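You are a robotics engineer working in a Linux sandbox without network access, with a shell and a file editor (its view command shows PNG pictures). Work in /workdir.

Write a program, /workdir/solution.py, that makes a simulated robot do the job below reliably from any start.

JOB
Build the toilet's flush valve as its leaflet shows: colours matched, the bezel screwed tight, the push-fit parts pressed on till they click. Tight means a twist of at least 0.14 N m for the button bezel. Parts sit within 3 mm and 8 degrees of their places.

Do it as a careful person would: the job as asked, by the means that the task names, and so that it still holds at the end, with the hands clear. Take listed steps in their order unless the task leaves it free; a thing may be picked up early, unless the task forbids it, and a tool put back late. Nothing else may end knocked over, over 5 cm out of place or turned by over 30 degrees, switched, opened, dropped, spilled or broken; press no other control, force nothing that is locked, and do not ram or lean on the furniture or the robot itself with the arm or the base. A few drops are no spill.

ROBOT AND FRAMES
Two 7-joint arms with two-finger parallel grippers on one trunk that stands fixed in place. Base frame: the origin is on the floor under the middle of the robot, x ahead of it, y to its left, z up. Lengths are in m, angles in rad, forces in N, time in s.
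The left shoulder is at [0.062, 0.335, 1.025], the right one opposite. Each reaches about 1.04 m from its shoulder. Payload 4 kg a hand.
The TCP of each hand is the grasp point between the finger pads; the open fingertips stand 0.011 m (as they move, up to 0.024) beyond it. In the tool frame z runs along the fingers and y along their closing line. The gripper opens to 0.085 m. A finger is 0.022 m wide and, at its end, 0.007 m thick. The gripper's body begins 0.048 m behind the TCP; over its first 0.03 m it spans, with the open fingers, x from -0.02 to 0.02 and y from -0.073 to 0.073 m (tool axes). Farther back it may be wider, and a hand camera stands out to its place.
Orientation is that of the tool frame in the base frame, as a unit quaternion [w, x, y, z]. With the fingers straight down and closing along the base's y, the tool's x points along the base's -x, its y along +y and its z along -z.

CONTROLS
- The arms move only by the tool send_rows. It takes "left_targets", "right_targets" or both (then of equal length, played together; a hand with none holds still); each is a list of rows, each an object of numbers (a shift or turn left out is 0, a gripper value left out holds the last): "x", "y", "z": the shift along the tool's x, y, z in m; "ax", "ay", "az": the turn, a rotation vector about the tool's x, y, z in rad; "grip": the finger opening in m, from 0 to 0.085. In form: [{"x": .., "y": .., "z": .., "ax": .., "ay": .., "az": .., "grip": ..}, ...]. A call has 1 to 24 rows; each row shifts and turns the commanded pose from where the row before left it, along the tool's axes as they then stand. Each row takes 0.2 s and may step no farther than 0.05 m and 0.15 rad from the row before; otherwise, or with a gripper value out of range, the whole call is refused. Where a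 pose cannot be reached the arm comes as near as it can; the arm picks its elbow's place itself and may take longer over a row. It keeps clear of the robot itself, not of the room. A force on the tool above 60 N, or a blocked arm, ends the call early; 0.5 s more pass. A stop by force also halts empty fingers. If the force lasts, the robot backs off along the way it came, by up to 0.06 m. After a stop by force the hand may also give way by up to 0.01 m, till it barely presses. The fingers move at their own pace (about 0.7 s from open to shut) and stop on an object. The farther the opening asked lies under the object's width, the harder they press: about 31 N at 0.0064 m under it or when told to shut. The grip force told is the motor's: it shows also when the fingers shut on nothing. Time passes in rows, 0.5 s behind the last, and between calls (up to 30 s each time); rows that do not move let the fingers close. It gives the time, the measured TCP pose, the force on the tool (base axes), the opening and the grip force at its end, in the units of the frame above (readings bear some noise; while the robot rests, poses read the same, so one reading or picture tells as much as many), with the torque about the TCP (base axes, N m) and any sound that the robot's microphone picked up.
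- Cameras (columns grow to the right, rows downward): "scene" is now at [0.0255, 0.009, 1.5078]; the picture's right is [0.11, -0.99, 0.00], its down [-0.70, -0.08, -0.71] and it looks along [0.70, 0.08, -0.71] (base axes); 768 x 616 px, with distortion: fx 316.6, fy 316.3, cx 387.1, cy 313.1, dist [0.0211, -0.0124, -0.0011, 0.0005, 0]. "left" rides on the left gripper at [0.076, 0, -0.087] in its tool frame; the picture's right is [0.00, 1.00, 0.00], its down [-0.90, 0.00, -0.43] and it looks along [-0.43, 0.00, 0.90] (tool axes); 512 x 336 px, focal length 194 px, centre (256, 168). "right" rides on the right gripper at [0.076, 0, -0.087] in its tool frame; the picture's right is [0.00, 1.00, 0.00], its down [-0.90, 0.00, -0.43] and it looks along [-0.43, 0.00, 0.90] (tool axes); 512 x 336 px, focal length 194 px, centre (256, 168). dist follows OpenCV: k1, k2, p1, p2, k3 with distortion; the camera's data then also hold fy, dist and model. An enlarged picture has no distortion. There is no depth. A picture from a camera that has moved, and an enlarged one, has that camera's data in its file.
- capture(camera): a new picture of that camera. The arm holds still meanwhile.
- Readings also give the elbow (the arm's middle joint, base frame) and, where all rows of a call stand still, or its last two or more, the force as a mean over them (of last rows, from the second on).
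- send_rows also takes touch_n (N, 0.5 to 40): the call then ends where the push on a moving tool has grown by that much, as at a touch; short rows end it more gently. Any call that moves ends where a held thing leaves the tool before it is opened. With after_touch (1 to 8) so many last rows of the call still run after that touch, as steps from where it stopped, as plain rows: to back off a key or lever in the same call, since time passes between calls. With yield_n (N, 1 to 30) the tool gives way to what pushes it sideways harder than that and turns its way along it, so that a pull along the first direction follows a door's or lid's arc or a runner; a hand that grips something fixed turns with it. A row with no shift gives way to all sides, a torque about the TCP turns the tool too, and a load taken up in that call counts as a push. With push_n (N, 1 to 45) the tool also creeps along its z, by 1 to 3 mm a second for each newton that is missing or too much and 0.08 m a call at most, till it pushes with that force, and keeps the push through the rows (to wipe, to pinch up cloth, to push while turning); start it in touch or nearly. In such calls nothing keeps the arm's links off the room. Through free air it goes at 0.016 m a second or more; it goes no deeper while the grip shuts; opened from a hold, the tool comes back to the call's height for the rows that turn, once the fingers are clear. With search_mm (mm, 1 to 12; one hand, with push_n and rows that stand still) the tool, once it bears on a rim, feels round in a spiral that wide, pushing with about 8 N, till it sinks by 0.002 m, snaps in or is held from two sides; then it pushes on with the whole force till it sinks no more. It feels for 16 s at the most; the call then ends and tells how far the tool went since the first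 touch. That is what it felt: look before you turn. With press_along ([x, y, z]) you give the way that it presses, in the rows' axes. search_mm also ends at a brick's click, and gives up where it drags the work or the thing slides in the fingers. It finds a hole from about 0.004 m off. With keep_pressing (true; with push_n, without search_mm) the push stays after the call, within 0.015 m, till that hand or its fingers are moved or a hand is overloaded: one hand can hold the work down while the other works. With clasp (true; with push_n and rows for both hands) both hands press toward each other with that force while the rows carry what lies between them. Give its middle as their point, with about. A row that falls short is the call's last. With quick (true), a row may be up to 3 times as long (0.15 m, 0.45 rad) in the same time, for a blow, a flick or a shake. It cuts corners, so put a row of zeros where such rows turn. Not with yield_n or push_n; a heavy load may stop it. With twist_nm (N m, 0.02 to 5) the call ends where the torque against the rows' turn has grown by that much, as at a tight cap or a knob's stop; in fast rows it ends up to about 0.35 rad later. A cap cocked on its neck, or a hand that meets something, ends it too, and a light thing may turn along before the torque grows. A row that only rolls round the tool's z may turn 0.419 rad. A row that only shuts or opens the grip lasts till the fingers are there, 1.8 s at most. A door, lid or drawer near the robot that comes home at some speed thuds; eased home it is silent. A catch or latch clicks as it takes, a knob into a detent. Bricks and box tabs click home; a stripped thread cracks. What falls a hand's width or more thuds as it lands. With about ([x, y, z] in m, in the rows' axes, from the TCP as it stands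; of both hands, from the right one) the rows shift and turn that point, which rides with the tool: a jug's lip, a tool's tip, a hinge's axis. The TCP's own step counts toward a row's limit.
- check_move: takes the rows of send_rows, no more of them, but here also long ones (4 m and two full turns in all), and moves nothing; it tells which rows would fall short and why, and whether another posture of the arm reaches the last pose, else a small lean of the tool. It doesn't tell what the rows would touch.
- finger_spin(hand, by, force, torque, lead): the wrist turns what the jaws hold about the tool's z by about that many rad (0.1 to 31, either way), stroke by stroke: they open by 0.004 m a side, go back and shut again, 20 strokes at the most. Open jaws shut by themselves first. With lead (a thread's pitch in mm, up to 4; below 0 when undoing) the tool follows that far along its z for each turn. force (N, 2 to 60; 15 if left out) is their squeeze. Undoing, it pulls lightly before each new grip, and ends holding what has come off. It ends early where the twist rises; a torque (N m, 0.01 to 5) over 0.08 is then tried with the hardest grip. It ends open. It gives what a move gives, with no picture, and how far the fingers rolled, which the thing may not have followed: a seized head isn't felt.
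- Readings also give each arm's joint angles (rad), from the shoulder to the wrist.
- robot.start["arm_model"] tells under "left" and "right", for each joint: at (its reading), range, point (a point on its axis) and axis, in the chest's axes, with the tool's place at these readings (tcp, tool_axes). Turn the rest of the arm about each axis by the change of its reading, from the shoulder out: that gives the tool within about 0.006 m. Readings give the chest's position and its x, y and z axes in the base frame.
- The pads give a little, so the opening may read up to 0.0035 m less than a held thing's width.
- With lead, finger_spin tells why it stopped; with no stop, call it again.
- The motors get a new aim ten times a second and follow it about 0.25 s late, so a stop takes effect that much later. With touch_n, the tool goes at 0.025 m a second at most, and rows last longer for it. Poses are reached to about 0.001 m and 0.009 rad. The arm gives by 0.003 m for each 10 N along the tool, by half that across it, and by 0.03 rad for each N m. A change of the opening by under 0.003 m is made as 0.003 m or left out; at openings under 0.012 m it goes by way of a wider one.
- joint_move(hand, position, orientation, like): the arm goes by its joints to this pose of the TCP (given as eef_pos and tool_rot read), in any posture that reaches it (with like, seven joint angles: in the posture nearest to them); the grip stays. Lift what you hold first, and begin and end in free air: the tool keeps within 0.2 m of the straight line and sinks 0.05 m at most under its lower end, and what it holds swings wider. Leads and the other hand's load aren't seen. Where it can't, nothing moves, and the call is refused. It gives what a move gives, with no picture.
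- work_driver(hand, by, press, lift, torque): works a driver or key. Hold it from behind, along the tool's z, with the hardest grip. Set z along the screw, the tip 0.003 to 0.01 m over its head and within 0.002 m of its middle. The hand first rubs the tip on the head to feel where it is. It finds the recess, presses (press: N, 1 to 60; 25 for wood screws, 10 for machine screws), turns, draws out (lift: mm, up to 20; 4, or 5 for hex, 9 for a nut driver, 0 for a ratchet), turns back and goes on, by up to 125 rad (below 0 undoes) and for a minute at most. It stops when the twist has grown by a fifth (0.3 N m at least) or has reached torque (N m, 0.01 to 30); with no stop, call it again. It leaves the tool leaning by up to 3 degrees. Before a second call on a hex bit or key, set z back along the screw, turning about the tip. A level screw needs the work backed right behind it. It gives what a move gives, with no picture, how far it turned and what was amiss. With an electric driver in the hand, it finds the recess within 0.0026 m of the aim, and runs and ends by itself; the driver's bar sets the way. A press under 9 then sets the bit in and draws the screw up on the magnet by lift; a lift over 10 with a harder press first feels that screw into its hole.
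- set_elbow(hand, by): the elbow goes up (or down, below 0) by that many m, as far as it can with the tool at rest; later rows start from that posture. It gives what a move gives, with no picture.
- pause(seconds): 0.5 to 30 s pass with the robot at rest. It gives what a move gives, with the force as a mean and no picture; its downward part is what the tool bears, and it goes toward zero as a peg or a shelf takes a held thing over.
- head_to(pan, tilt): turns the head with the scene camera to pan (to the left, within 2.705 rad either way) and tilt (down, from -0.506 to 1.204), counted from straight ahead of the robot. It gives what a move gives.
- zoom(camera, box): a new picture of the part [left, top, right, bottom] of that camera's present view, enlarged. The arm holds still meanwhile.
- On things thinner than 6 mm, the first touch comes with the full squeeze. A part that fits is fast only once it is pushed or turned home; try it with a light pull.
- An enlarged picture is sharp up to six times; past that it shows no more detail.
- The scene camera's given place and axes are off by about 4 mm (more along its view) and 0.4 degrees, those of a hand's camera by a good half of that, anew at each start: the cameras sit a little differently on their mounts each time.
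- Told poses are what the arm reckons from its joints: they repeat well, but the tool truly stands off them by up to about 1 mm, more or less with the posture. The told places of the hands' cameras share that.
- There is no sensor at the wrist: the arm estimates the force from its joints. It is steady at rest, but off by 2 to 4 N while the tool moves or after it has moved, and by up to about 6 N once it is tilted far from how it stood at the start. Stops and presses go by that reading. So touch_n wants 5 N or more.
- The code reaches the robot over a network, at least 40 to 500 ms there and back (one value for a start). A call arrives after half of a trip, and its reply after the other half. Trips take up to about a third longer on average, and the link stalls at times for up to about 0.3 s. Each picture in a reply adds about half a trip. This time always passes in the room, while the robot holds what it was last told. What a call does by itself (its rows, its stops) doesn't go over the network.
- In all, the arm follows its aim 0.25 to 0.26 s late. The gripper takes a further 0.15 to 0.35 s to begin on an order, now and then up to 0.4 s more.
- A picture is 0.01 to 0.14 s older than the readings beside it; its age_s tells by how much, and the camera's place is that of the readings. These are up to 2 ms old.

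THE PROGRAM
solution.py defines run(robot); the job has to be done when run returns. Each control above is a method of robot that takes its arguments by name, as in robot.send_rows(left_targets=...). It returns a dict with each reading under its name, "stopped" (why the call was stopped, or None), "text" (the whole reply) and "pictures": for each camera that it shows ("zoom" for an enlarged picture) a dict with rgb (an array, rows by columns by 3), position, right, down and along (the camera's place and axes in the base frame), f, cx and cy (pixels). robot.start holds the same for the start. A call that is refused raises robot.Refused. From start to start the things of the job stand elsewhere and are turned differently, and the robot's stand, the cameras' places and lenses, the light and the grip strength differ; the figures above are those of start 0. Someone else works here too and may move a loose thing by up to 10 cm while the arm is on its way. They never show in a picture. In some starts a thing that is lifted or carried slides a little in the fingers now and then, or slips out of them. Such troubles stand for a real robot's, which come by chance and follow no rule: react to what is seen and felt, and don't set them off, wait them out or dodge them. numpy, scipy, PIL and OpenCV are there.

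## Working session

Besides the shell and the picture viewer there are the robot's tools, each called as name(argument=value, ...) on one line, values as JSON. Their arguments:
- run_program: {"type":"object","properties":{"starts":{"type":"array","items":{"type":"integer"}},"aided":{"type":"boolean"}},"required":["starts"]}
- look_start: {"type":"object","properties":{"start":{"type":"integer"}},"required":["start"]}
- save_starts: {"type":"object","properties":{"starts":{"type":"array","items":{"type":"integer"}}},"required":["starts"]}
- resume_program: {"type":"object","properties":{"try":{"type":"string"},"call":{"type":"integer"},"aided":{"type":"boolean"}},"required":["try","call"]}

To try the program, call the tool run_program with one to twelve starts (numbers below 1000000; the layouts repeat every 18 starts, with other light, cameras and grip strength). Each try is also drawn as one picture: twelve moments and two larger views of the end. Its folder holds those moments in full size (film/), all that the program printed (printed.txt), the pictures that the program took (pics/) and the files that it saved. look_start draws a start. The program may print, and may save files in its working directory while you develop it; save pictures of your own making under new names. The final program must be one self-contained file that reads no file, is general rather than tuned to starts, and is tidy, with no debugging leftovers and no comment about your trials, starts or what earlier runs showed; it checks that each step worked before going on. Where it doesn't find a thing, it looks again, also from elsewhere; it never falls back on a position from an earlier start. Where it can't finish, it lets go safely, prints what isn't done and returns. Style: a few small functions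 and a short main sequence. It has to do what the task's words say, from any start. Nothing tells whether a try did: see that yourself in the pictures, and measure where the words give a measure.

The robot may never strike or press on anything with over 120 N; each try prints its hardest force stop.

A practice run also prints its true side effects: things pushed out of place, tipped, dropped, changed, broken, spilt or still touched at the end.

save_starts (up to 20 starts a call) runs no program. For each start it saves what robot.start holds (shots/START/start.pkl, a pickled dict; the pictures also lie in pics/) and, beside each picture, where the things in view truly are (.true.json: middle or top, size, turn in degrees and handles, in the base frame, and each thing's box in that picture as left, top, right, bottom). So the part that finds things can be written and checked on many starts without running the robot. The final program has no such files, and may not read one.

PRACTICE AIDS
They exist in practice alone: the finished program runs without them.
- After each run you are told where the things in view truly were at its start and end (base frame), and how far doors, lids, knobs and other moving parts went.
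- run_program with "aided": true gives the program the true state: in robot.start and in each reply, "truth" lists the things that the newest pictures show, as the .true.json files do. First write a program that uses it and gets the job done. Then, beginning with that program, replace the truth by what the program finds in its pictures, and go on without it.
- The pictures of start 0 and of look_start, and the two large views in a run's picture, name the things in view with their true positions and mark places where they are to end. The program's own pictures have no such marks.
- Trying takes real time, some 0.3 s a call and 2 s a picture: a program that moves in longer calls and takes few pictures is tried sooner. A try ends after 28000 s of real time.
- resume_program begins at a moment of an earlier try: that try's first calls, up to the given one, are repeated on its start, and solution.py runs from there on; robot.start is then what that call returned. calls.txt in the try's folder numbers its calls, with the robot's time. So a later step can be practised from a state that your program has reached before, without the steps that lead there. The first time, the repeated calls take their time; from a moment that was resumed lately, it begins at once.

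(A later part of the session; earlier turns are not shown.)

run_program(starts=[14,1,3,0,6], aided=true)

```text
start 14: the program ran to its end; ended at 2827 s after 1557 calls; force stops 0; side effects: none; picture: runs/032_start14/film.png
truly, at the start (base frame, m): flush valve outlet middle [0.679, -0.079, 0.876], turned 127.0 degrees; seal washer middle [0.599, 0.167, 0.843], turned -96.0 degrees; lift piston middle [0.709, 0.241, 0.873], turned -96.0 degrees; blue float middle [0.716, -0.376, 0.854], turned -18.0 degrees; blue push rod middle [0.75, -0.483, 0.852], turned -33.0 degrees; green float middle [0.653, -0.321, 0.847], turned -10.0 degrees; green push rod middle [0.746, -0.423, 0.852], turned 156.0 degrees; valve cage middle [0.718, 0.326, 0.882], turned -96.0 degrees; valve head middle [0.616, 0.336, 0.849], turned -96.0 degrees; button bezel middle [0.608, 0.251, 0.841], turned -96.0 degrees; overflow tube middle [0.677, 0.146, 0.879], turned -39.0 degrees; overflow funnel middle [0.724, -0.298, 0.85], turned -90.0 degrees; float stop middle [0.71, -0.245, 0.834], turned 37.0 degrees; float stop middle [0.601, -0.246, 0.834], turned 157.0 degrees; large flush button middle [0.607, -0.473, 0.842], turned 165.0 degrees; small flush button middle [0.676, -0.505, 0.842], turned 167.0 degrees
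truly, at the end (base frame, m): flush valve outlet middle [0.679, -0.079, 0.876], turned 127.0 degrees; seal washer middle [0.679, -0.079, 0.86], turned -86.0 degrees; lift piston middle [0.679, -0.08, 0.904], turned -162.0 degrees; blue float middle [0.698, -0.152, 0.88], turned 98.0 degrees; blue push rod middle [0.685, -0.088, 0.976], turned -15.0 degrees; green float middle [0.743, -0.118, 0.873], turned 17.0 degrees; green push rod middle [0.671, -0.067, 0.976], turned 156.0 degrees; valve cage middle [0.679, -0.079, 0.908], turned -170.0 degrees; valve head middle [0.678, -0.079, 0.967], turned 123.0 degrees; button bezel middle [0.678, -0.079, 0.979], turned -109.0 degrees; overflow tube middle [0.677, 0.146, 0.879], turned -39.0 degrees; overflow funnel middle [0.724, -0.298, 0.85], turned -90.0 degrees; float stop middle [0.731, -0.151, 0.866], turned 127.0 degrees; float stop middle [0.698, -0.152, 0.923], turned 114.0 degrees; large flush button middle [0.685, -0.088, 0.994], turned -100.0 degrees; small flush button middle [0.671, -0.067, 0.994], turned -136.0 degrees
stop of the blue float: it is not on the jig
stop of the green float: the right arm did not get there: out of reach
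stop of the green float: it is not where it was seen
stop of the green float: it is not where it was seen
stop of the green float: it is not where it was seen
stop of the green float: it is not where it was seen
stop of the green float: it is not where it was seen
stop of the green float: it is not where it was seen
stop of the green float: it is not where it was seen
Not done: stop of the green float, tube, funnel.
MB 670 cpu 614 pics 401 last stop of the green float

start 1: the program ran to its end; ended at 1993 s after 1194 calls; force stops 0; side effects: none; picture: runs/032_start1/film.png
truly, at the start (base frame, m): flush valve outlet middle [0.603, -0.017, 0.876], turned 100.0 degrees; seal washer middle [0.571, 0.212, 0.843], turned -93.0 degrees; lift piston middle [0.652, 0.269, 0.873], turned 178.0 degrees; blue float middle [0.669, -0.31, 0.854], turned -90.0 degrees; blue push rod middle [0.674, -0.453, 0.852], turned -166.0 degrees; green float middle [0.681, -0.185, 0.843], turned 37.0 degrees; green push rod middle [0.523, -0.268, 0.852], turned -109.0 degrees; valve cage middle [0.691, 0.386, 0.882], turned 146.0 degrees; valve head middle [0.567, 0.395, 0.849], turned 62.0 degrees; button bezel middle [0.576, 0.297, 0.841], turned -93.0 degrees; overflow tube middle [0.673, 0.206, 0.879], turned -93.0 degrees; overflow funnel middle [0.674, -0.248, 0.85], turned -90.0 degrees; float stop middle [0.561, -0.201, 0.834], turned 82.0 degrees; float stop middle [0.592, -0.288, 0.838], turned -67.0 degrees; large flush button middle [0.531, -0.386, 0.842], turned 30.0 degrees; small flush button middle [0.631, -0.353, 0.842], turned -50.0 degrees
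truly, at the end (base frame, m): flush valve outlet middle [0.603, -0.017, 0.876], turned 100.0 degrees; seal washer middle [0.603, -0.017, 0.86], turned -81.0 degrees; lift piston middle [0.603, -0.016, 0.904], turned 117.0 degrees; blue float middle [0.669, -0.31, 0.854], turned -90.0 degrees; blue push rod middle [0.604, -0.027, 0.976], turned -120.0 degrees; green float middle [0.681, -0.185, 0.843], turned 37.0 degrees; green push rod middle [0.603, -0.004, 0.976], turned -123.0 degrees; valve cage middle [0.603, -0.017, 0.908], turned 91.0 degrees; valve head middle [0.603, -0.017, 0.967], turned 93.0 degrees; button bezel middle [0.603, -0.017, 0.979], turned -76.0 degrees; overflow tube middle [0.673, 0.206, 0.879], turned -93.0 degrees; overflow funnel middle [0.674, -0.248, 0.85], turned -90.0 degrees; float stop middle [0.561, -0.201, 0.834], turned 82.0 degrees; float stop middle [0.592, -0.288, 0.838], turned -67.0 degrees; large flush button middle [0.531, -0.386, 0.842], turned 30.0 degrees; small flush button middle [0.631, -0.353, 0.842], turned -50.0 degrees
large button: the right arm did not get there: out of reach
large button: the right arm did not get there: out of reach
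large button: the right arm did not get there: out of reach
large button: the right arm did not get there: out of reach
large button: the right arm did not get there: out of reach
large button: the right arm did not get there: out of reach
large button: the right arm did not get there: out of reach
large button: the right arm did not get there: out of reach
Not done: large button, small button, blue float, green float, stop of the blue float, stop of the green float, tube, funnel.
MB 636 cpu 441 pics 315 last large button

start 3: the program ran to its end; ended at 2492 s after 1444 calls; force stops 0; side effects: none; picture: runs/032_start3/film.png
truly, at the start (base frame, m): flush valve outlet middle [0.65, -0.058, 0.876], turned -87.0 degrees; seal washer middle [0.553, 0.17, 0.843], turned -90.0 degrees; lift piston middle [0.637, 0.218, 0.873], turned 93.0 degrees; blue float middle [0.64, -0.374, 0.854], turned -19.0 degrees; blue push rod middle [0.632, -0.42, 0.852], turned 150.0 degrees; green float middle [0.609, -0.3, 0.847], turned -90.0 degrees; green push rod middle [0.526, -0.326, 0.852], turned 154.0 degrees; valve cage middle [0.654, 0.341, 0.882], turned -90.0 degrees; valve head middle [0.552, 0.34, 0.849], turned -90.0 degrees; button bezel middle [0.552, 0.255, 0.841], turned -90.0 degrees; overflow tube middle [0.631, 0.152, 0.879], turned -178.0 degrees; overflow funnel middle [0.59, -0.231, 0.846], turned 173.0 degrees; float stop middle [0.658, -0.243, 0.834], turned -137.0 degrees; float stop middle [0.545, -0.388, 0.838], turned 22.0 degrees; large flush button middle [0.614, -0.494, 0.842], turned 31.0 degrees; small flush button middle [0.701, -0.464, 0.842], turned 86.0 degrees
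truly, at the end (base frame, m): flush valve outlet middle [0.651, -0.058, 0.876], turned -87.0 degrees; seal washer middle [0.651, -0.058, 0.86], turned -101.0 degrees; lift piston middle [0.65, -0.058, 0.904], turned 1.0 degrees; blue float middle [0.676, 0.013, 0.88], turned 0.0 degrees; blue push rod middle [0.65, -0.047, 0.976], turned 139.0 degrees; green float middle [0.62, 0.011, 0.873], turned -98.0 degrees; green push rod middle [0.65, -0.071, 0.976], turned 101.0 degrees; valve cage middle [0.651, -0.058, 0.908], turned -130.0 degrees; valve head middle [0.65, -0.058, 0.967], turned -93.0 degrees; button bezel middle [0.65, -0.058, 0.979], turned 170.0 degrees; overflow tube middle [0.654, -0.138, 0.906], turned -110.0 degrees; overflow funnel middle [0.654, -0.138, 0.959], turned 175.0 degrees; float stop middle [0.676, 0.013, 0.923], turned -149.0 degrees; float stop middle [0.62, 0.011, 0.923], turned 112.0 degrees; large flush button middle [0.65, -0.047, 0.994], turned 164.0 degrees; small flush button middle [0.65, -0.071, 0.994], turned 138.0 degrees
green float: the right arm did not get there: out of reach
stop of the blue float: the right arm did not get there: out of reach
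stop of the blue float: the right arm did not get there: out of reach
stop of the blue float: the right arm did not get there: out of reach
stop of the green float: it is not on the jig
The valve is built.
MB 692 cpu 488 pics 348 last funnel

start 0: the program ran to its end; ended at 2183 s after 1236 calls; force stops 0; side effects: none; picture: runs/032_start0/film.png
truly, at the start (base frame, m): flush valve outlet middle [0.667, 0.155, 0.876], turned 28.0 degrees; seal washer middle [0.602, 0.364, 0.843], turned -92.0 degrees; lift piston middle [0.676, 0.433, 0.873], turned 111.0 degrees; blue float middle [0.71, -0.163, 0.854], turned -78.0 degrees; blue push rod middle [0.614, -0.22, 0.852], turned 145.0 degrees; green float middle [0.684, -0.108, 0.847], turned 4.0 degrees; green push rod middle [0.65, -0.324, 0.842], turned 146.0 degrees; valve cage middle [0.707, 0.515, 0.861], turned 140.0 degrees; valve head middle [0.607, 0.534, 0.849], turned -92.0 degrees; button bezel middle [0.605, 0.449, 0.841], turned -92.0 degrees; overflow tube middle [0.694, 0.336, 0.879], turned -119.0 degrees; overflow funnel middle [0.596, -0.081, 0.85], turned 24.0 degrees; float stop middle [0.641, -0.156, 0.838], turned 20.0 degrees; float stop middle [0.687, -0.04, 0.834], turned -19.0 degrees; large flush button middle [0.672, -0.268, 0.842], turned -95.0 degrees; small flush button middle [0.735, -0.288, 0.842], turned -158.0 degrees
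truly, at the end (base frame, m): flush valve outlet middle [0.668, 0.155, 0.876], turned 28.0 degrees; seal washer middle [0.667, 0.155, 0.86], turned -166.0 degrees; lift piston middle [0.668, 0.155, 0.904], turned 63.0 degrees; blue float middle [0.71, -0.163, 0.854], turned -78.0 degrees; blue push rod middle [0.657, 0.151, 0.976], turned 141.0 degrees; green float middle [0.684, -0.108, 0.847], turned 4.0 degrees; green push rod middle [0.603, -0.143, 0.837], turned 8.0 degrees; valve cage middle [0.668, 0.155, 0.908], turned 78.0 degrees; valve head middle [0.667, 0.155, 0.967], turned 23.0 degrees; button bezel middle [0.667, 0.155, 0.979], turned -65.0 degrees; overflow tube middle [0.694, 0.336, 0.879], turned -119.0 degrees; overflow funnel middle [0.596, -0.081, 0.85], turned 24.0 degrees; float stop middle [0.641, -0.156, 0.838], turned 20.0 degrees; float stop middle [0.687, -0.04, 0.834], turned -19.0 degrees; large flush button middle [0.672, -0.268, 0.842], turned -95.0 degrees; small flush button middle [0.735, -0.288, 0.842], turned -158.0 degrees
cage: it is not where it was seen
green rod: it is not where it was seen
green rod: operands could not be broadcast together with shapes (122,3) (48,3) 
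green rod: operands could not be broadcast together with shapes (122,3) (48,3) 
green rod: operands could not be broadcast together with shapes (122,3) (48,3) 
green rod: operands could not be broadcast together with shapes (122,3) (48,3) 
green rod: operands could not be broadcast together with shapes (122,3) (48,3) 
green rod: operands could not be broadcast together with shapes (122,3) (48,3) 
green rod: operands could not be broadcast together with shapes (122,3) (48,3) 
Not done: green rod, large button, small button, blue float, green float, stop of the blue float, stop of the green float, tube, funnel.
MB 758 cpu 307 pics 328 last green rod

start 6: the program ran to its end; ended at 5040 s after 2601 calls; force stops 0; side effects: none; picture: runs/032_start6/film.png
truly, at the start (base frame, m): flush valve outlet middle [0.658, 0.195, 0.876], turned 16.0 degrees; seal washer middle [0.637, 0.382, 0.843], turned -90.0 degrees; lift piston middle [0.719, 0.47, 0.873], turned -20.0 degrees; blue float middle [0.698, -0.189, 0.854], turned 163.0 degrees; blue push rod middle [0.594, -0.132, 0.852], turned 132.0 degrees; green float middle [0.695, -0.033, 0.843], turned -99.0 degrees; green push rod middle [0.696, -0.314, 0.852], turned 92.0 degrees; valve cage middle [0.738, 0.552, 0.882], turned -90.0 degrees; valve head middle [0.636, 0.552, 0.849], turned -90.0 degrees; button bezel middle [0.637, 0.467, 0.841], turned -90.0 degrees; overflow tube middle [0.722, 0.356, 0.846], turned 92.0 degrees; overflow funnel middle [0.724, -0.098, 0.85], turned -90.0 degrees; float stop middle [0.67, -0.084, 0.838], turned 95.0 degrees; float stop middle [0.596, -0.035, 0.834], turned 88.0 degrees; large flush button middle [0.667, -0.277, 0.842], turned -127.0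 degrees; small flush button middle [0.578, -0.2, 0.842], turned -79.0 degrees
truly, at the end (base frame, m): flush valve outlet middle [0.642, 0.196, 0.876], turned 17.0 degrees; lift piston middle [0.643, 0.196, 0.904], turned -9.0 degrees; blue float middle [0.567, 0.202, 0.88], turned -92.0 degrees; green float middle [0.583, 0.149, 0.873], turned -102.0 degrees; green push rod middle [0.655, 0.199, 0.976], turned 92.0 degrees; valve cage middle [0.642, 0.196, 0.908], turned -94.0 degrees; valve head middle [0.642, 0.196, 0.967], turned 14.0 degrees; button bezel middle [0.642, 0.196, 0.979], turned -70.0 degrees; overflow tube middle [0.734, 0.546, 0.846], turned 30.0 degrees; overflow funnel middle [0.724, -0.098, 0.85], turned -90.0 degrees; float stop middle [0.583, 0.149, 0.923], turned 3.0 degrees; float stop middle [0.567, 0.202, 0.923], turned 142.0 degrees; large flush button middle [0.632, 0.194, 0.994], turned -61.0 degrees; small flush button middle [0.655, 0.199, 0.994], turned -139.0 degrees
stop of the blue float: it is not where it was seen
stop of the blue float: it is not on the jig
stop of the blue float: it does not enter
stop of the blue float: it does not enter
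stop of the blue float: it does not show between the fingers
stop of the blue float: it does not enter
stop of the green float: it does not show between the fingers
stop of the green float: it does not show between the fingers
tube: the left arm did not get there: out of reach
tube: it is not where it was seen
tube: operands could not be broadcast together with shapes (36,3) (84,3) 
tube: operands could not be broadcast together with shapes (36,3) (84,3) 
tube: operands could not be broadcast together with shapes (36,3) (84,3) 
tube: operands could not be broadcast together with shapes (36,3) (84,3) 
tube: operands could not be broadcast together with shapes (36,3) (84,3) 
tube: operands could not be broadcast together with shapes (36,3) (84,3) 
Not done: tube, funnel.
MB 822 cpu 917 pics 604 last tube
```

```bash
cd /workdir; python /tmp/sum.py 032_start1 | cut -c1-700;  python /tmp/sum.py 032_start3 | cut -c1-600
```

```text
# 032_start1
unwind right [-1.9 -0.5 -0.5  1.9 -0.8  1.6  1.3] [-0.3 -0.4  0.2  1.9 -0.2  1.2  0.5] [ 0.335 -0.421  1.168] unwind left [-2.3  0.6 -2.5  1.9  0.5  1.3 -0.3] [-0.3 -0.4  0.2  1.9 -0.1  1.2  0.5] [0.334 0.42  1.167] stockyaw 99.8/100.0 [] 
 (absent) <29 see_seated 0.30 e229.5> !!110 it does not show on its seat; <31 see_seated 0.25 e230.0> !!115 it does not show on its seat; <33 see_seated 0.25 e229.9> !!120 it does not show on its seat; !!120 it is not on the jig; 
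 washer 120: in13.7 r0.0 
 (absent) <41 see_seated 0.15 e287.2> !!157 it does not show on its seat; <43 see_seated 0.16 e288.1> !!162 it does not show on its seat; <45 see_seated 0.18 e287.5> !!167 it does not show on its seat; !!167 it is not on the jig; 
 piston 167: in0.7 r0.4 
 (absent) <53 see_seated 0.08 e403.7> !!205 it does not show on its seat; <55 see_seated 0.08 e403.7> !!210 it does not show on its seat; <57 see_seated 0.06 e404.2> !!215 it does not show on its seat; !!215 it is not on the jig; 
 cage 215: unwind left [ 1.3 -0.8  0.5  1.9  0.8  1.6 -0.7] [-0.3 -0.4  0.2  1.9 -0.2  1.2  0.5] [0.334 0.42  1.166] in1.4 u14 r0.7 unwind left [ 0.6 -0.6  0.5  1.9  0.3  1.2 -0.1] [-0.3 -0.4  0.2  1.9 -0.1  1.2  0.5] [0.336 0.421 1.167] r24 SNAP r0.1 
 (absent) <67 see_seated 0.13 e411.5> !!267 it does not show on its seat; <69 see_seated 0.16 e413.6> !!272 it does not show on its seat; <71 see_seated 0.15 e411.9> !!277 it does not show on its seat; !!277 it is not on the jig; 
 head 277: P3.7l P3.7l in1.4 u14 r2.5 r23 SNAP r0.2 
 (absent) <81 see_seated 0.20 e315.2> !!326 it does not show on its seat; <83 see_seated 0.19 e314.8> !!331 it does not show on its seat; <85 see_seated 0.23 e315.3> !!336 it does not show on its seat; !!336 it is not on the jig; 
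 bezel 336: in6.5 r6.2 POP SNAP off-5.7[-76.0, 93.0, 100.0] r0.5 
 blue rod 546: <131 see_load 0.43 e3.6> <132 see_load 0.50 e3.3> in8.1 r0.6 
 green rod 579: in14.7 r-0.1 
 (absent) <142 see_seated 0.11 e357.1> !!615 it does not show on its seat; <144 see_seated 0.07 e356.9> !!620 it does not show on its seat; <146 see_seated 0.11 e357.0> !!625 it does not show on its seat; !!625 it is not on the jig; 
 large button 625: unwind right [-1.1 -0.4 -0.2  1.9 -0.5  1.3  0.9] [-0.3 -0.4  0.2  1.9 -0.2  1.2  0.5] [ 0.335 -0.421  1.168] P3.1r SHORT ['cross', 'travel'] right [-78.8  -1.4 227.2] 2.34 [-0.065  0.438  0.117  0.948 -0.002  2.047  0.176] ri !!628 the right arm did not get there: out of reach; unwind right [-1.4 -0.4 -0.4  1.9 -0.6  1.4  1.1] [-0.3 -0.4  0.2  1.9 -0.2  1.2  0.5] [ 0.335 -0.422  1.166] <166 see_seated 0.10 e356.8> !!696 it does not show on its seat; <168 see_seated 0.07 e357.1> !!701 it does not show on its seat; <170 see_seated 0.07 e357.2> !!706 it does not show on its seat; !!706 it is not on the jig; stockyaw 99.9/100.0 [] 
 large button 706: P3.4r SHORT ['cross', 'travel'] right [-79.3  -1.  228.1] 2.34 [-0.061  0.436  0.113  0.946  0.003  2.051  0.168] ri !!709 the right arm did not get there: out of reach; <190 see_seated 0.15 e357.0> !!776 it does not show on its seat; <192 see_seated 0.11 e357.6> !!781 it does not show on its seat; <194 see_seated 0.10 e357.4> !!786 it does not show on its seat; !!786 it is not on the jig; stockyaw 99.9/100.0 [] 
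 large button 786: P3.1r SHORT ['cross', 'travel'] right [-77.8  -2.2 226.6] 2.33 [-0.08   0.442  0.082  0.946  0.014  2.047  0.161] ri !!789 the right arm did not get there: out of reach; unwind left [-2.1  0.7 -2.5  1.9  0.6  1.4 -0.4] [-0.3 -0.4  0.2  1.9 -0.1  1.2  0.5] [0.336 0.419 1.168] <214 see_seated 0.06 e357.2> !!857 it does not show on its seat; <216 see_seated 0.12 e356.8> !!862 it does not show on its seat; <218 see_seated 0.14 e357.5> !!867 it does not show on its seat; !!867 it is not on the jig; stockyaw 99.8/100.0 [] 
 large button 867: P3.5r SHORT ['cross', 'travel'] right [-79.7  -0.9 228.1] 2.34 [-0.063  0.435  0.11   0.948  0.007  2.047  0.173] ri !!870 the right arm did not get there: out of reach; unwind right [-1.4 -0.4 -0.3  1.9 -0.6  1.4  1.1] [-0.3 -0.4  0.2  1.9 -0.1  1.2  0.5] [ 0.333 -0.422  1.166] <238 see_seated 0.07 e356.9> !!938 it does not show on its seat; <240 see_seated 0.10 e357.4> !!943 it does not show on its seat; <242 see_seated 0.05 e356.6> !!948 it does not show on its seat; !!948 it is not on the jig; stockyaw 99.7/100.0 [] 
 large button 948: P3.3r SHORT ['cross', 'travel'] right [-78.2   0.9 226.2] 2.34 [-0.18   0.445 -0.061  0.942  0.021  2.051 -0.023] ri !!950 the right arm did not get there: out of reach; <262 see_seated 0.05 e357.0> !!1018 it does not show on its seat; <264 see_seated 0.10 e357.6> !!1023 it does not show on its seat; <266 see_seated 0.13 e357.1> !!1028 it does not show on its seat; !!1028 it is not on the jig; stockyaw 99.9/100.0 [] 
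 large button 1028: P4.0r SHORT ['cross', 'travel'] right [-75.9  -2.4 227.7] 2.29 [-0.124  0.445 -0.056  0.937  0.103  2.047  0.25 ] ri !!1030 the right arm did not get there: out of reach; unwind left [-2.2  0.7 -2.5  1.9  0.6  1.3 -0.4] [-0.3 -0.4  0.2  1.9 -0.1  1.2  0.5] [0.336 0.418 1.167] unwind right [-1.1 -0.4 -0.3  1.9 -0.5  1.3  0.9] [-0.3 -0.4  0.2  1.9 -0.1  1.2  0.5] [ 0.334 -0.422  1.167] <286 see_seated 0.10 e357.3> !!1098 it does not show on its seat; <288 see_seated 0.07 e357.1> !!1103 it does not show on its seat; <290 see_seated 0.05 e357.1> !!1108 it does not show on its seat; !!1108 it is not on the jig; stockyaw 99.7/100.0 [] 
 large button 1108: P4.1r SHORT ['cross', 'travel'] right [-35.3  -1.1 227.8] 1.84 [-0.023  0.513  0.155  0.812  0.003  2.051  0.332] ri !!1111 the right arm did not get there: out of reach; unwind right [-1.4 -0.4 -0.4  1.9 -0.6  1.4  1.1] [-0.3 -0.4  0.2  1.9 -0.1  1.2  0.5] [ 0.335 -0.421  1.167] <310 see_seated 0.14 e357.2> !!1179 it does not show on its seat; <312 see_seated 0.15 e357.5> !!1184 it does not show on its seat; <314 see_seated 0.06 e357.0> !!1189 it does not show on its seat; !!1189 it is not on the jig; stockyaw 99.8/100.0 [] 
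 large button 1189: P3.3r SHORT ['cross', 'travel'] right [-76.6  -0.3 224.9] 2.33 [-0.087  0.445  0.061  0.944  0.021  2.047  0.15 ] ri !!1191 the right arm did not get there: out of reach;
# 032_start14
unwind right [ 0.8 -0.6  0.5  1.9  0.4  1.3 -0.2] [-0.3 -0.4  0.2  1.9 -0.2  1.2  0.5] [ 0.336 -0.422  1.168] unwind left [-1.4 -0.4 -0.4  1.9 -0.6  1.4  1. ] [-0.3 -0.4  0.2  1.9 -0.1  1.2  0.5] [0.336 0.42  1.168] stockyaw 126.7/127.0 [] 
 (absent) <29 see_seated 0.28 e246.9> !!110 it does not show on its seat; <31 see_seated 0.22 e247.5> !!115 it does not show on its seat; <33 see_seated 0.26 e247.6> !!120 it does not show on its seat; !!120 it is not on the jig; 
 washer 120: <34 look_over 0.65 e3.3> <35 look_over 0.62 e3.3> <37 see_load 0.62 e3.4> in10.4 r0.9 
 (absent) <41 see_seated 0.26 e321.7> !!158 it does not show on its seat; <43 see_seated 0.19 e320.9> !!163 it does not show on its seat; <45 see_seated 0.17 e321.4> !!168 it does not show on its seat; !!168 it is not on the jig; 
 piston 168: unwind right [-1.4 -0.4 -0.4  1.9 -0.6  1.4  1. ] [-0.3 -0.4  0.2  1.9 -0.1  1.2  0.5] [ 0.336 -0.419  1.168] in4.2 r0.7 
 (absent) <53 see_seated 0.11 e406.6> !!205 it does not show on its seat; <55 see_seated 0.06 e406.6> !!210 it does not show on its seat; <57 see_seated 0.07 e405.7> !!215 it does not show on its seat; !!215 it is not on the jig; 
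 cage 215: in0.9 u14 r1.0 r24 SNAP r0.3 
 (absent) <67 see_seated 0.13 e415.1> !!266 it does not show on its seat; <69 see_seated 0.13 e416.6> !!271 it does not show on its seat; <71 see_seated 0.16 e416.3> !!276 it does not show on its seat; !!276 it is not on the jig; 
 head 276: in1.4 u14 r2.6 unwind left [-2.   0.7 -2.5  1.9  0.7  1.5 -0.5] [-0.3 -0.4  0.2  1.9 -0.1  1.2  0.5] [0.337 0.419 1.169] r23 SNAP r0.2 
 (absent) <81 see_seated 0.18 e331.3> !!327 it does not show on its seat; <83 see_seated 0.20 e330.9> !!332 it does not show on its seat; <85 see_seated 0.27 e330.7> !!337 it does not show on its seat; !!337 it is not on the jig; 
 bezel 337: in6.5 r6.5 off-4.2[-109.0, 123.0, 127.0] r0.0 
 blue rod 537: <127 see_load 0.40 e3.2> <128 see_load 0.42 e6.2> in19.1 r0.3 
 green rod 569: <133 see_load 0.35 e3.1> <134 see_load 0.43 e3.3> in23.6 r0.4 
 (absent) <138 see_seated 0.18 e383.7> !!607 it does not show on its seat; <140 see_seated 0.12 e384.2> !!612 it does not show on its seat; <142 see_seated 0.04 e384.0> !!617 it does not show on its seat; !!617 it is not on the jig; 
 large button 617: unwind right [ 0.6 -0.5  0.5  1.9  0.3  1.2 -0.1] [-0.2 -0.4  0.2  1.9 -0.1  1.2  0.5] [ 0.336 -0.42   1.169] in0.3 u14 SNAP r0.5 
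 small button 652: P6.8r P6.8r in1.2 u14 SNAP r-0.0 
 blue float 687: in1.3 r0.4 
 (absent) <162 see_seated 0.09 e201.2> !!726 it does not show on its seat; <164 see_seated 0.05 e201.4> !!731 it does not show on its seat; <166 see_seated 0.06 e202.1> !!736 it does not show on its seat; !!736 it is not on the jig; 
 green float 736: in35.8 r0.6 
 (absent) <174 see_seated 0.13 e97.3> !!773 it does not show on its seat; <176 see_seated 0.00 e92.1> !!778 it does not show on its seat; <178 see_seated 0.00 e92.9> !!783 it does not show on its seat; !!783 it is not on the jig; 
 stop of the blue float 783: P4.3r P4.3r <181 see_load 0.29 e9.8> <182 see_load 0.47 e9.6> in-0.6 u14 <184 see_seated 0.14 e65.5> !!816 it does not show on its seat; <186 see_seated 0.15 e62.5> !!821 it does not show on its seat; <188 see_seated 0.06 e59.6> !!826 it does not show on its seat; !!826 it is not on the jig; unwind right [-2.2  0.7 -2.5  1.9  0.6  1.3 -0.4] [-0.3 -0.4  0.2  1.9 -0.1  1.2  0.5] [ 0.336 -0.42   1.165] <208 see_seated 0.14 e65.3> !!895 it does not show on its seat; <210 see_seated 0.04 e65.3> !!900 it does not show on its seat; <212 see_seated 0.15 e62.4> !!905 it does not show on its seat; !!905 it is not on the jig; stockyaw 127.1/127.0 ['stop of the green float e
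 stop of the blue float 905: P4.0r P4.0r <216 line_up 0.26 e0.8> in0.6 u14 SNAP r-0.0 
 (absent) <220 see_seated 0.02 e45.0> !!942 it does not show on its seat; <222 see_seated 0.06 e44.8> !!947 it does not show on its seat; <224 see_seated 0.05 e45.2> !!952 it does not show on its seat; !!952 it is not on the jig; 
 stop of the green float 952: unwind right [ 0.7 -0.6  0.5  1.9  0.4  1.3 -0.2] [-0.3 -0.4  0.2  1.9 -0.1  1.2  0.5] [ 0.337 -0.421  1.168] P6.6r <225 look_over 0.57 e99.4> P5.6r SHORT ['cross', 'travel'] right [-6.3  3.1 57.6] 3.19 [ 0.283  1.26   0.115  0.035 -0.005  1.593 -0.515] right !!960 the right arm did not get there: out of reach; <245 see_seated 0.03 e45.1> !!1029 it does not show on its seat; <247 see_seated 0.06 e45.0> !!1034 it does not show on its seat; <249 see_seated 0.02 e45.0> !!1039 it does not show on its seat; !!1039 it is not on the jig; stockyaw 126.7/127.0 ['stop of the green float err[ 97.5  10.5 -31.5] tilt 0.0/84'] 
 stop of the green float 1039: P6.7r <250 look_over 0.32 e96.9> !!1045 it is not where it was seen; unwind left [-2.3  0.6 -2.5  1.9  0.5  1.3 -0.3] [-0.3 -0.4  0.2  1.9 -0.1  1.2  0.5] [0.336 0.418 1.168] <270 see_seated 0.02 e45.0> !!1114 it does not show on its seat; <272 see_seated 0.08 e45.1> !!1119 it does not show on its seat; <274 see_seated 0.04 e45.5> !!1124 it does not show on its seat; !!1124 it is not on the jig; stockyaw 126.7/127.0 ['stop of the green float err[ 97.1  10.  -31.5] tilt 0.0/84'] 
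 stop of the green float 1124: P6.8r <275 look_over 0.30 e96.8> !!1130 it is not where it was seen; unwind right [-1.3 -0.4 -0.3  1.9 -0.5  1.4  1. ] [-0.3 -0.4  0.2  1.9 -0.1  1.2  0.5] [ 0.336 -0.422  1.168] <295 see_seated 0.02 e44.9> !!1199 it does not show on its seat; <297 see_seated 0.05 e44.7> !!1204 it does not show on its seat; <299 see_seated 0.03 e45.1> !!1209 it does not show on its seat; !!1209 it is not on the jig; stockyaw 126.7/127.0 ['stop of the green float err[ 118.5 -115.   -31.5] tilt 0.0/84'] 
 stop of the green float 1209: P9.7r <300 look_over 0.23 e119.9> !!1214 it is not where it was seen; <320 see_seated 0.05 e45.2> !!1282 it does not show on its seat; <322 see_seated 0.08 e45.1> !!1287 it does not show on its seat; <324 see_seated 0.04 e45.3> !!1292 it does not show on its seat; !!1292 it is not on the jig; stockyaw 126.7/127.0 ['stop of the green float err[ 118.  -114.6  -31.5] tilt 0.0/84'] 
 stop of the green float 1292: P10.5r <325 look_over 0.20 e120.8> !!1297 it is not where it was seen; unwind left [-2.2  0.7 -2.5  1.9  0.6  1.3 -0.4] [-0.3 -0.4  0.2  1.9 -0.1  1.2  0.4] [0.337 0.418 1.168] <345 see_seated 0.03 e45.3> !!1365 it does not show on its seat; <347 see_seated 0.09 e45.1> !!1370 it does not show on its seat; <349 see_seated 0.04 e45.4> !!1375 it does not show on its seat; !!1375 it is not on the jig; stockyaw 126.5/127.0 ['stop of the green float err[102.  195.9 -14.8] tilt 0.0/84'] 
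 stop of the green float 1375: P3.8r <350 look_over 0.16 e196.4> !!1382 it is not where it was seen; unwind right [-2.1  0.7 -2.5  1.9  0.6  1.4 -0.4] [-0.3 -0.4  0.2  1.9 -0.1  1.2  0.5] [ 0.338 -0.42   1.168] <370 see_seated 0.09 e45.1> !!1451 it does not show on its seat; <372 see_seated 0.02 e45.1> !!1456 it does not show on its seat; <374 see_seated 0.05 e45.1> !!1461 it does not show on its seat; !!1461 it is not on the jig; stockyaw 126.4/127.0 ['stop of the green float err[109.9 206.3 -12.6] tilt 0.0/84'] 
 stop of the green float 1461: P4.2r <375 look_over 0.30 e207.4> !!1468 it is not where it was seen; <395 see_seated 0.05 e45.5> !!1537 it does not show on its seat; <397 see_seated 0.03 e45.1> !!1542 it does not show on its seat; <399 see_seated 0.06 e45.3> !!1547 it does not show on its seat; !!1547 it is not on the jig; stockyaw 126.6/127.0 ['stop of the green float err[139.7  91.1 -13.2] tilt 0.0/84'] 
 stop of the green float 1547: P3.7r <400 look_over 0.28 e136.5> !!1553 it is not where it was seen;
# 032_start3
unwind right [-1.9 -0.6 -0.5  1.9 -0.8  1.7  1.3] [-0.3 -0.4  0.2  1.9 -0.1  1.2  0.5] [ 0.335 -0.419  1.167] unwind left [-2.3  0.6 -2.5  1.9  0.5  1.3 -0.2] [-0.3 -0.4  0.2  1.9 -0.2  1.2  0.5] [0.334 0.419 1.168] stockyaw -87.4/-87.0 [] 
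 (absent) <29 see_seated 0.17 e229.2> !!110 it does not show on its seat; <31 see_seated 0.26 e228.1> !!115 it does not show on its seat; <33 see_seated 0.33 e229.3> !!120 it does not show on its seat; !!120 it is not on the jig; 
 washer 120: in45.2 r-0.2 
 (absent) <41 see_seated 0.18 e276.7> !!157 it does not show on its seat; <43 see_seated 0.17 e276.1> !!162 it does not show on its seat; <45 see_seated 0.17 e276.3> !!167 it does not show on its seat; !!167 it is not on the jig; 
 piston 167: in0.6 r0.0 
 (absent) <53 see_seated 0.08 e398.0> !!204 it does not show on its seat; <55 see_seated 0.05 e397.7> !!209 it does not show on its seat; <57 see_seated 0.05 e398.2> !!214 it does not show on its seat; !!214 it is not on the jig; 
 cage 214: in1.7 u14 r0.9 r24 r32 r40 r0.4 
 (absent) <67 see_seated 0.15 e400.0> !!269 it does not show on its seat; <69 see_seated 0.14 e398.2> !!274 it does not show on its seat; <71 see_seated 0.16 e398.6> !!279 it does not show on its seat; !!279 it is not on the jig; 
 head 279: P4.2r P3.7r <74 see_jig 0.38 e0.4> in2.4 u14 r2.8 r23 SNAP r0.8 
 (absent) <81 see_seated 0.20 e313.6> !!329 it does not show on its seat; <83 see_seated 0.17 e313.0> !!334 it does not show on its seat; <85 see_seated 0.27 e313.4> !!339 it does not show on its seat; !!339 it is not on the jig; 
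 bezel 339: unwind right [-1.2 -0.4 -0.3  1.9 -0.5  1.3  0.9] [-0.3 -0.4  0.2  1.9 -0.1  1.2  0.5] [ 0.334 -0.42   1.166] in6.2 r6.0 unwind left [-2.2  0.7 -2.5  1.9  0.6  1.4 -0.4] [-0.3 -0.4  0.2  1.9 -0.1  1.2  0.5] [0.334 0.419 1.169] POP SNAP off-5.4[170.0, -93.0, -88.0] r-0.1 
 blue rod 542: in16.3 r0.7 
 green rod 574: in16.2 r0.0 
 (absent) <139 see_seated 0.09 e444.7> !!612 it does not show on its seat; <141 see_seated 0.10 e445.3> !!617 it does not show on its seat; <143 see_seated 0.14 e446.0> !!622 it does not show on its seat; !!622 it is not on the jig; 
 large button 622: in0.6 u14 SNAP r-0.0 
 small button 656: P5.9r P5.4r in1.0 u14 SNAP r0.0 
 blue float 690: in49.2 r1.2 
 (absent) <163 see_seated 0.06 e310.2> !!727 it does not show on its seat; <165 see_seated 0.09 e310.0> !!732 it does not show on its seat; <167 see_seated 0.05 e310.1> !!737 it does not show on its seat; !!737 it is not on the jig; 
 green float 737: SHORT ['cross', 'travel'] right [  20.  -190.8   -0.6] 1.88 [ 0.25   0.904 -0.077  0.461 -0.016  2.054 -0.26 ] !!753 the right arm did not get there: out of reach; unwind right [-2.2  0.7 -2.5  1.9  0.6  1.3 -0.4] [-0.3 -0.4  0.2  1.9 -0.1  1.2  0.5] [ 0.333 -0.42   1.166] <189 see_seated 0.06 e370.1> !!829 it does not show on its seat; <191 see_seated 0.06 e370.6> !!834 it does not show on its seat; <193 see_seated 0.12 e369.9> !!839 it does not show on its seat; !!839 it is not on the jig; stockyaw -87.5/-88.0 [] 
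 green float 839: in0.3 r0.7 
 (absent) <201 see_seated 0.08 e255.1> !!877 it does not show on its seat; <203 see_seated 0.04 e255.1> !!882 it does not show on its seat; <205 see_seated 0.05 e255.6> !!887 it does not show on its seat; !!887 it is not on the jig; 
 stop of the blue float 887: P10.0r SHORT ['cross', 'travel'] right [ -43.  -127.1   24.7] 1.59 [-0.478  0.918 -0.635  0.918  0.178  1.59  -1.07 ] !!890 the right arm did not get there: out of reach; <225 see_seated 0.09 e257.1> !!959 it does not show on its seat; <227 see_seated 0.02 e257.0> !!964 it does not show on its seat; <229 see_seated 0.05 e256.7> !!969 it does not show on its seat; !!969 it is not on the jig; stockyaw -87.5/-88.0 [] 
 stop of the blue float 969: P9.4r P8.8r SHORT ['cross', 'travel'] right [ -80.8 -175.2   -0.7] 2.45 [ 0.218  0.688  0.225  0.885 -0.264  1.82  -0.387] !!985 the right arm did not get there: out of reach; unwind left [-2.   0.7 -2.5  1.9  0.7  1.4 -0.5] [-0.3 -0.4  0.2  1.9 -0.2  1.2  0.5] [0.336 0.421 1.166] unwind right [-1.3 -0.4 -0.3  1.9 -0.6  1.4  1. ] [-0.3 -0.4  0.2  1.9 -0.1  1.2  0.5] [ 0.335 -0.421  1.167] <251 see_seated 0.03 e402.0> !!1058 it does not show on its seat; <253 see_seated 0.13 e401.7> !!1063 it does not show on its seat; <255 see_seated 0.10 e402.2> !!1068 it does not
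 stop of the blue float 1068: P4.4r P4.4r SHORT ['cross', 'travel'] right [ -62.7 -309.6    0.1] 3.76 [-0.323  0.991 -0.651  0.627 -0.112  2.053 -1.07 ] !!1085 the right arm did not get there: out of reach; SHORT ['cross', 'clear_away'] right [ 2.8 -1.6 -4.3] 1.72 [-0.389  1.021 -0.956  0.634  0.084  2.056 -1.189] r unwind right [-2.1  0.7 -2.5  1.9  0.6  1.4 -0.4] [-0.3 -0.4  0.2  1.9 -0.1  1.2  0.5] [ 0.338 -0.418  1.167] <277 see_seated 0.05 e458.6> !!1161 it does not show on its seat; <279 see_seated 0.03 e458.8> !!1166 it does not show on its seat; <281 see_seated 0.10 e459.6> !!1171 it d
 stop of the blue float 1171: P4.3r P4.3r <284 see_load 0.28 e3.7> <285 see_load 0.39 e3.8> in8.5 in1.0 u14 SNAP r0.2 
 (absent) SHORT ['cross', 'travel'] right [143.1  32.8  46.5] 2.09 [ 0.464  0.946 -0.251  0.571  0.62   1.477  1.48 ] !!1212 the right arm did not get there: out of reach; 
 stop of the green float 1212: <289 see_seated 0.03 e56.0> !!1218 it does not show on its seat; <291 see_seated 0.09 e55.8> !!1223 it does not show on its seat; <293 see_seated 0.12 e55.6> !!1228 it does not show on its seat; !!1228 it is not on the jig; <313 see_seated 0.03 e56.8> !!1297 it does not show on its seat; <315 see_seated 0.04 e56.0> !!1302 it does not show on its seat; <317 see_seated 0.13 e56.6> !!1307 it does not show on its seat; !!1307 it is not on the jig; stockyaw -87.6/-87.0 [] 
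 stop of the green float 1307: P3.3r P3.3r in1.3 u14 SNAP r-0.1 
 (absent) <325 see_seated 0.15 e289.7> !!1346 it does not show on its seat; <327 see_seated 0.05 e290.8> !!1351 it does not show on its seat; <329 see_seated 0.06 e290.0> !!1356 it does not show on its seat; !!1356 it is not on the jig; 
 tube 1356: in0.9 u14 SNAP r0.3 
 (absent) <337 see_seated 0.07 e117.5> !!1396 it does not show on its seat; <339 see_seated 0.10 e115.0> !!1401 it does not show on its seat; <341 see_seated 0.07 e114.7> !!1406 it does not show on its seat; !!1406 it is not on the jig; 
 funnel 1406: unwind right [-1.6 -0.5 -0.5  1.9 -0.7  1.5  1.2] [-0.3 -0.4  0.2  1.9 -0.1  1.2  0.5] [ 0.334 -0.419  1.168] in-0.5 u14 SNAP <346 see_jig 0.36 e0.5> r-0.1
```

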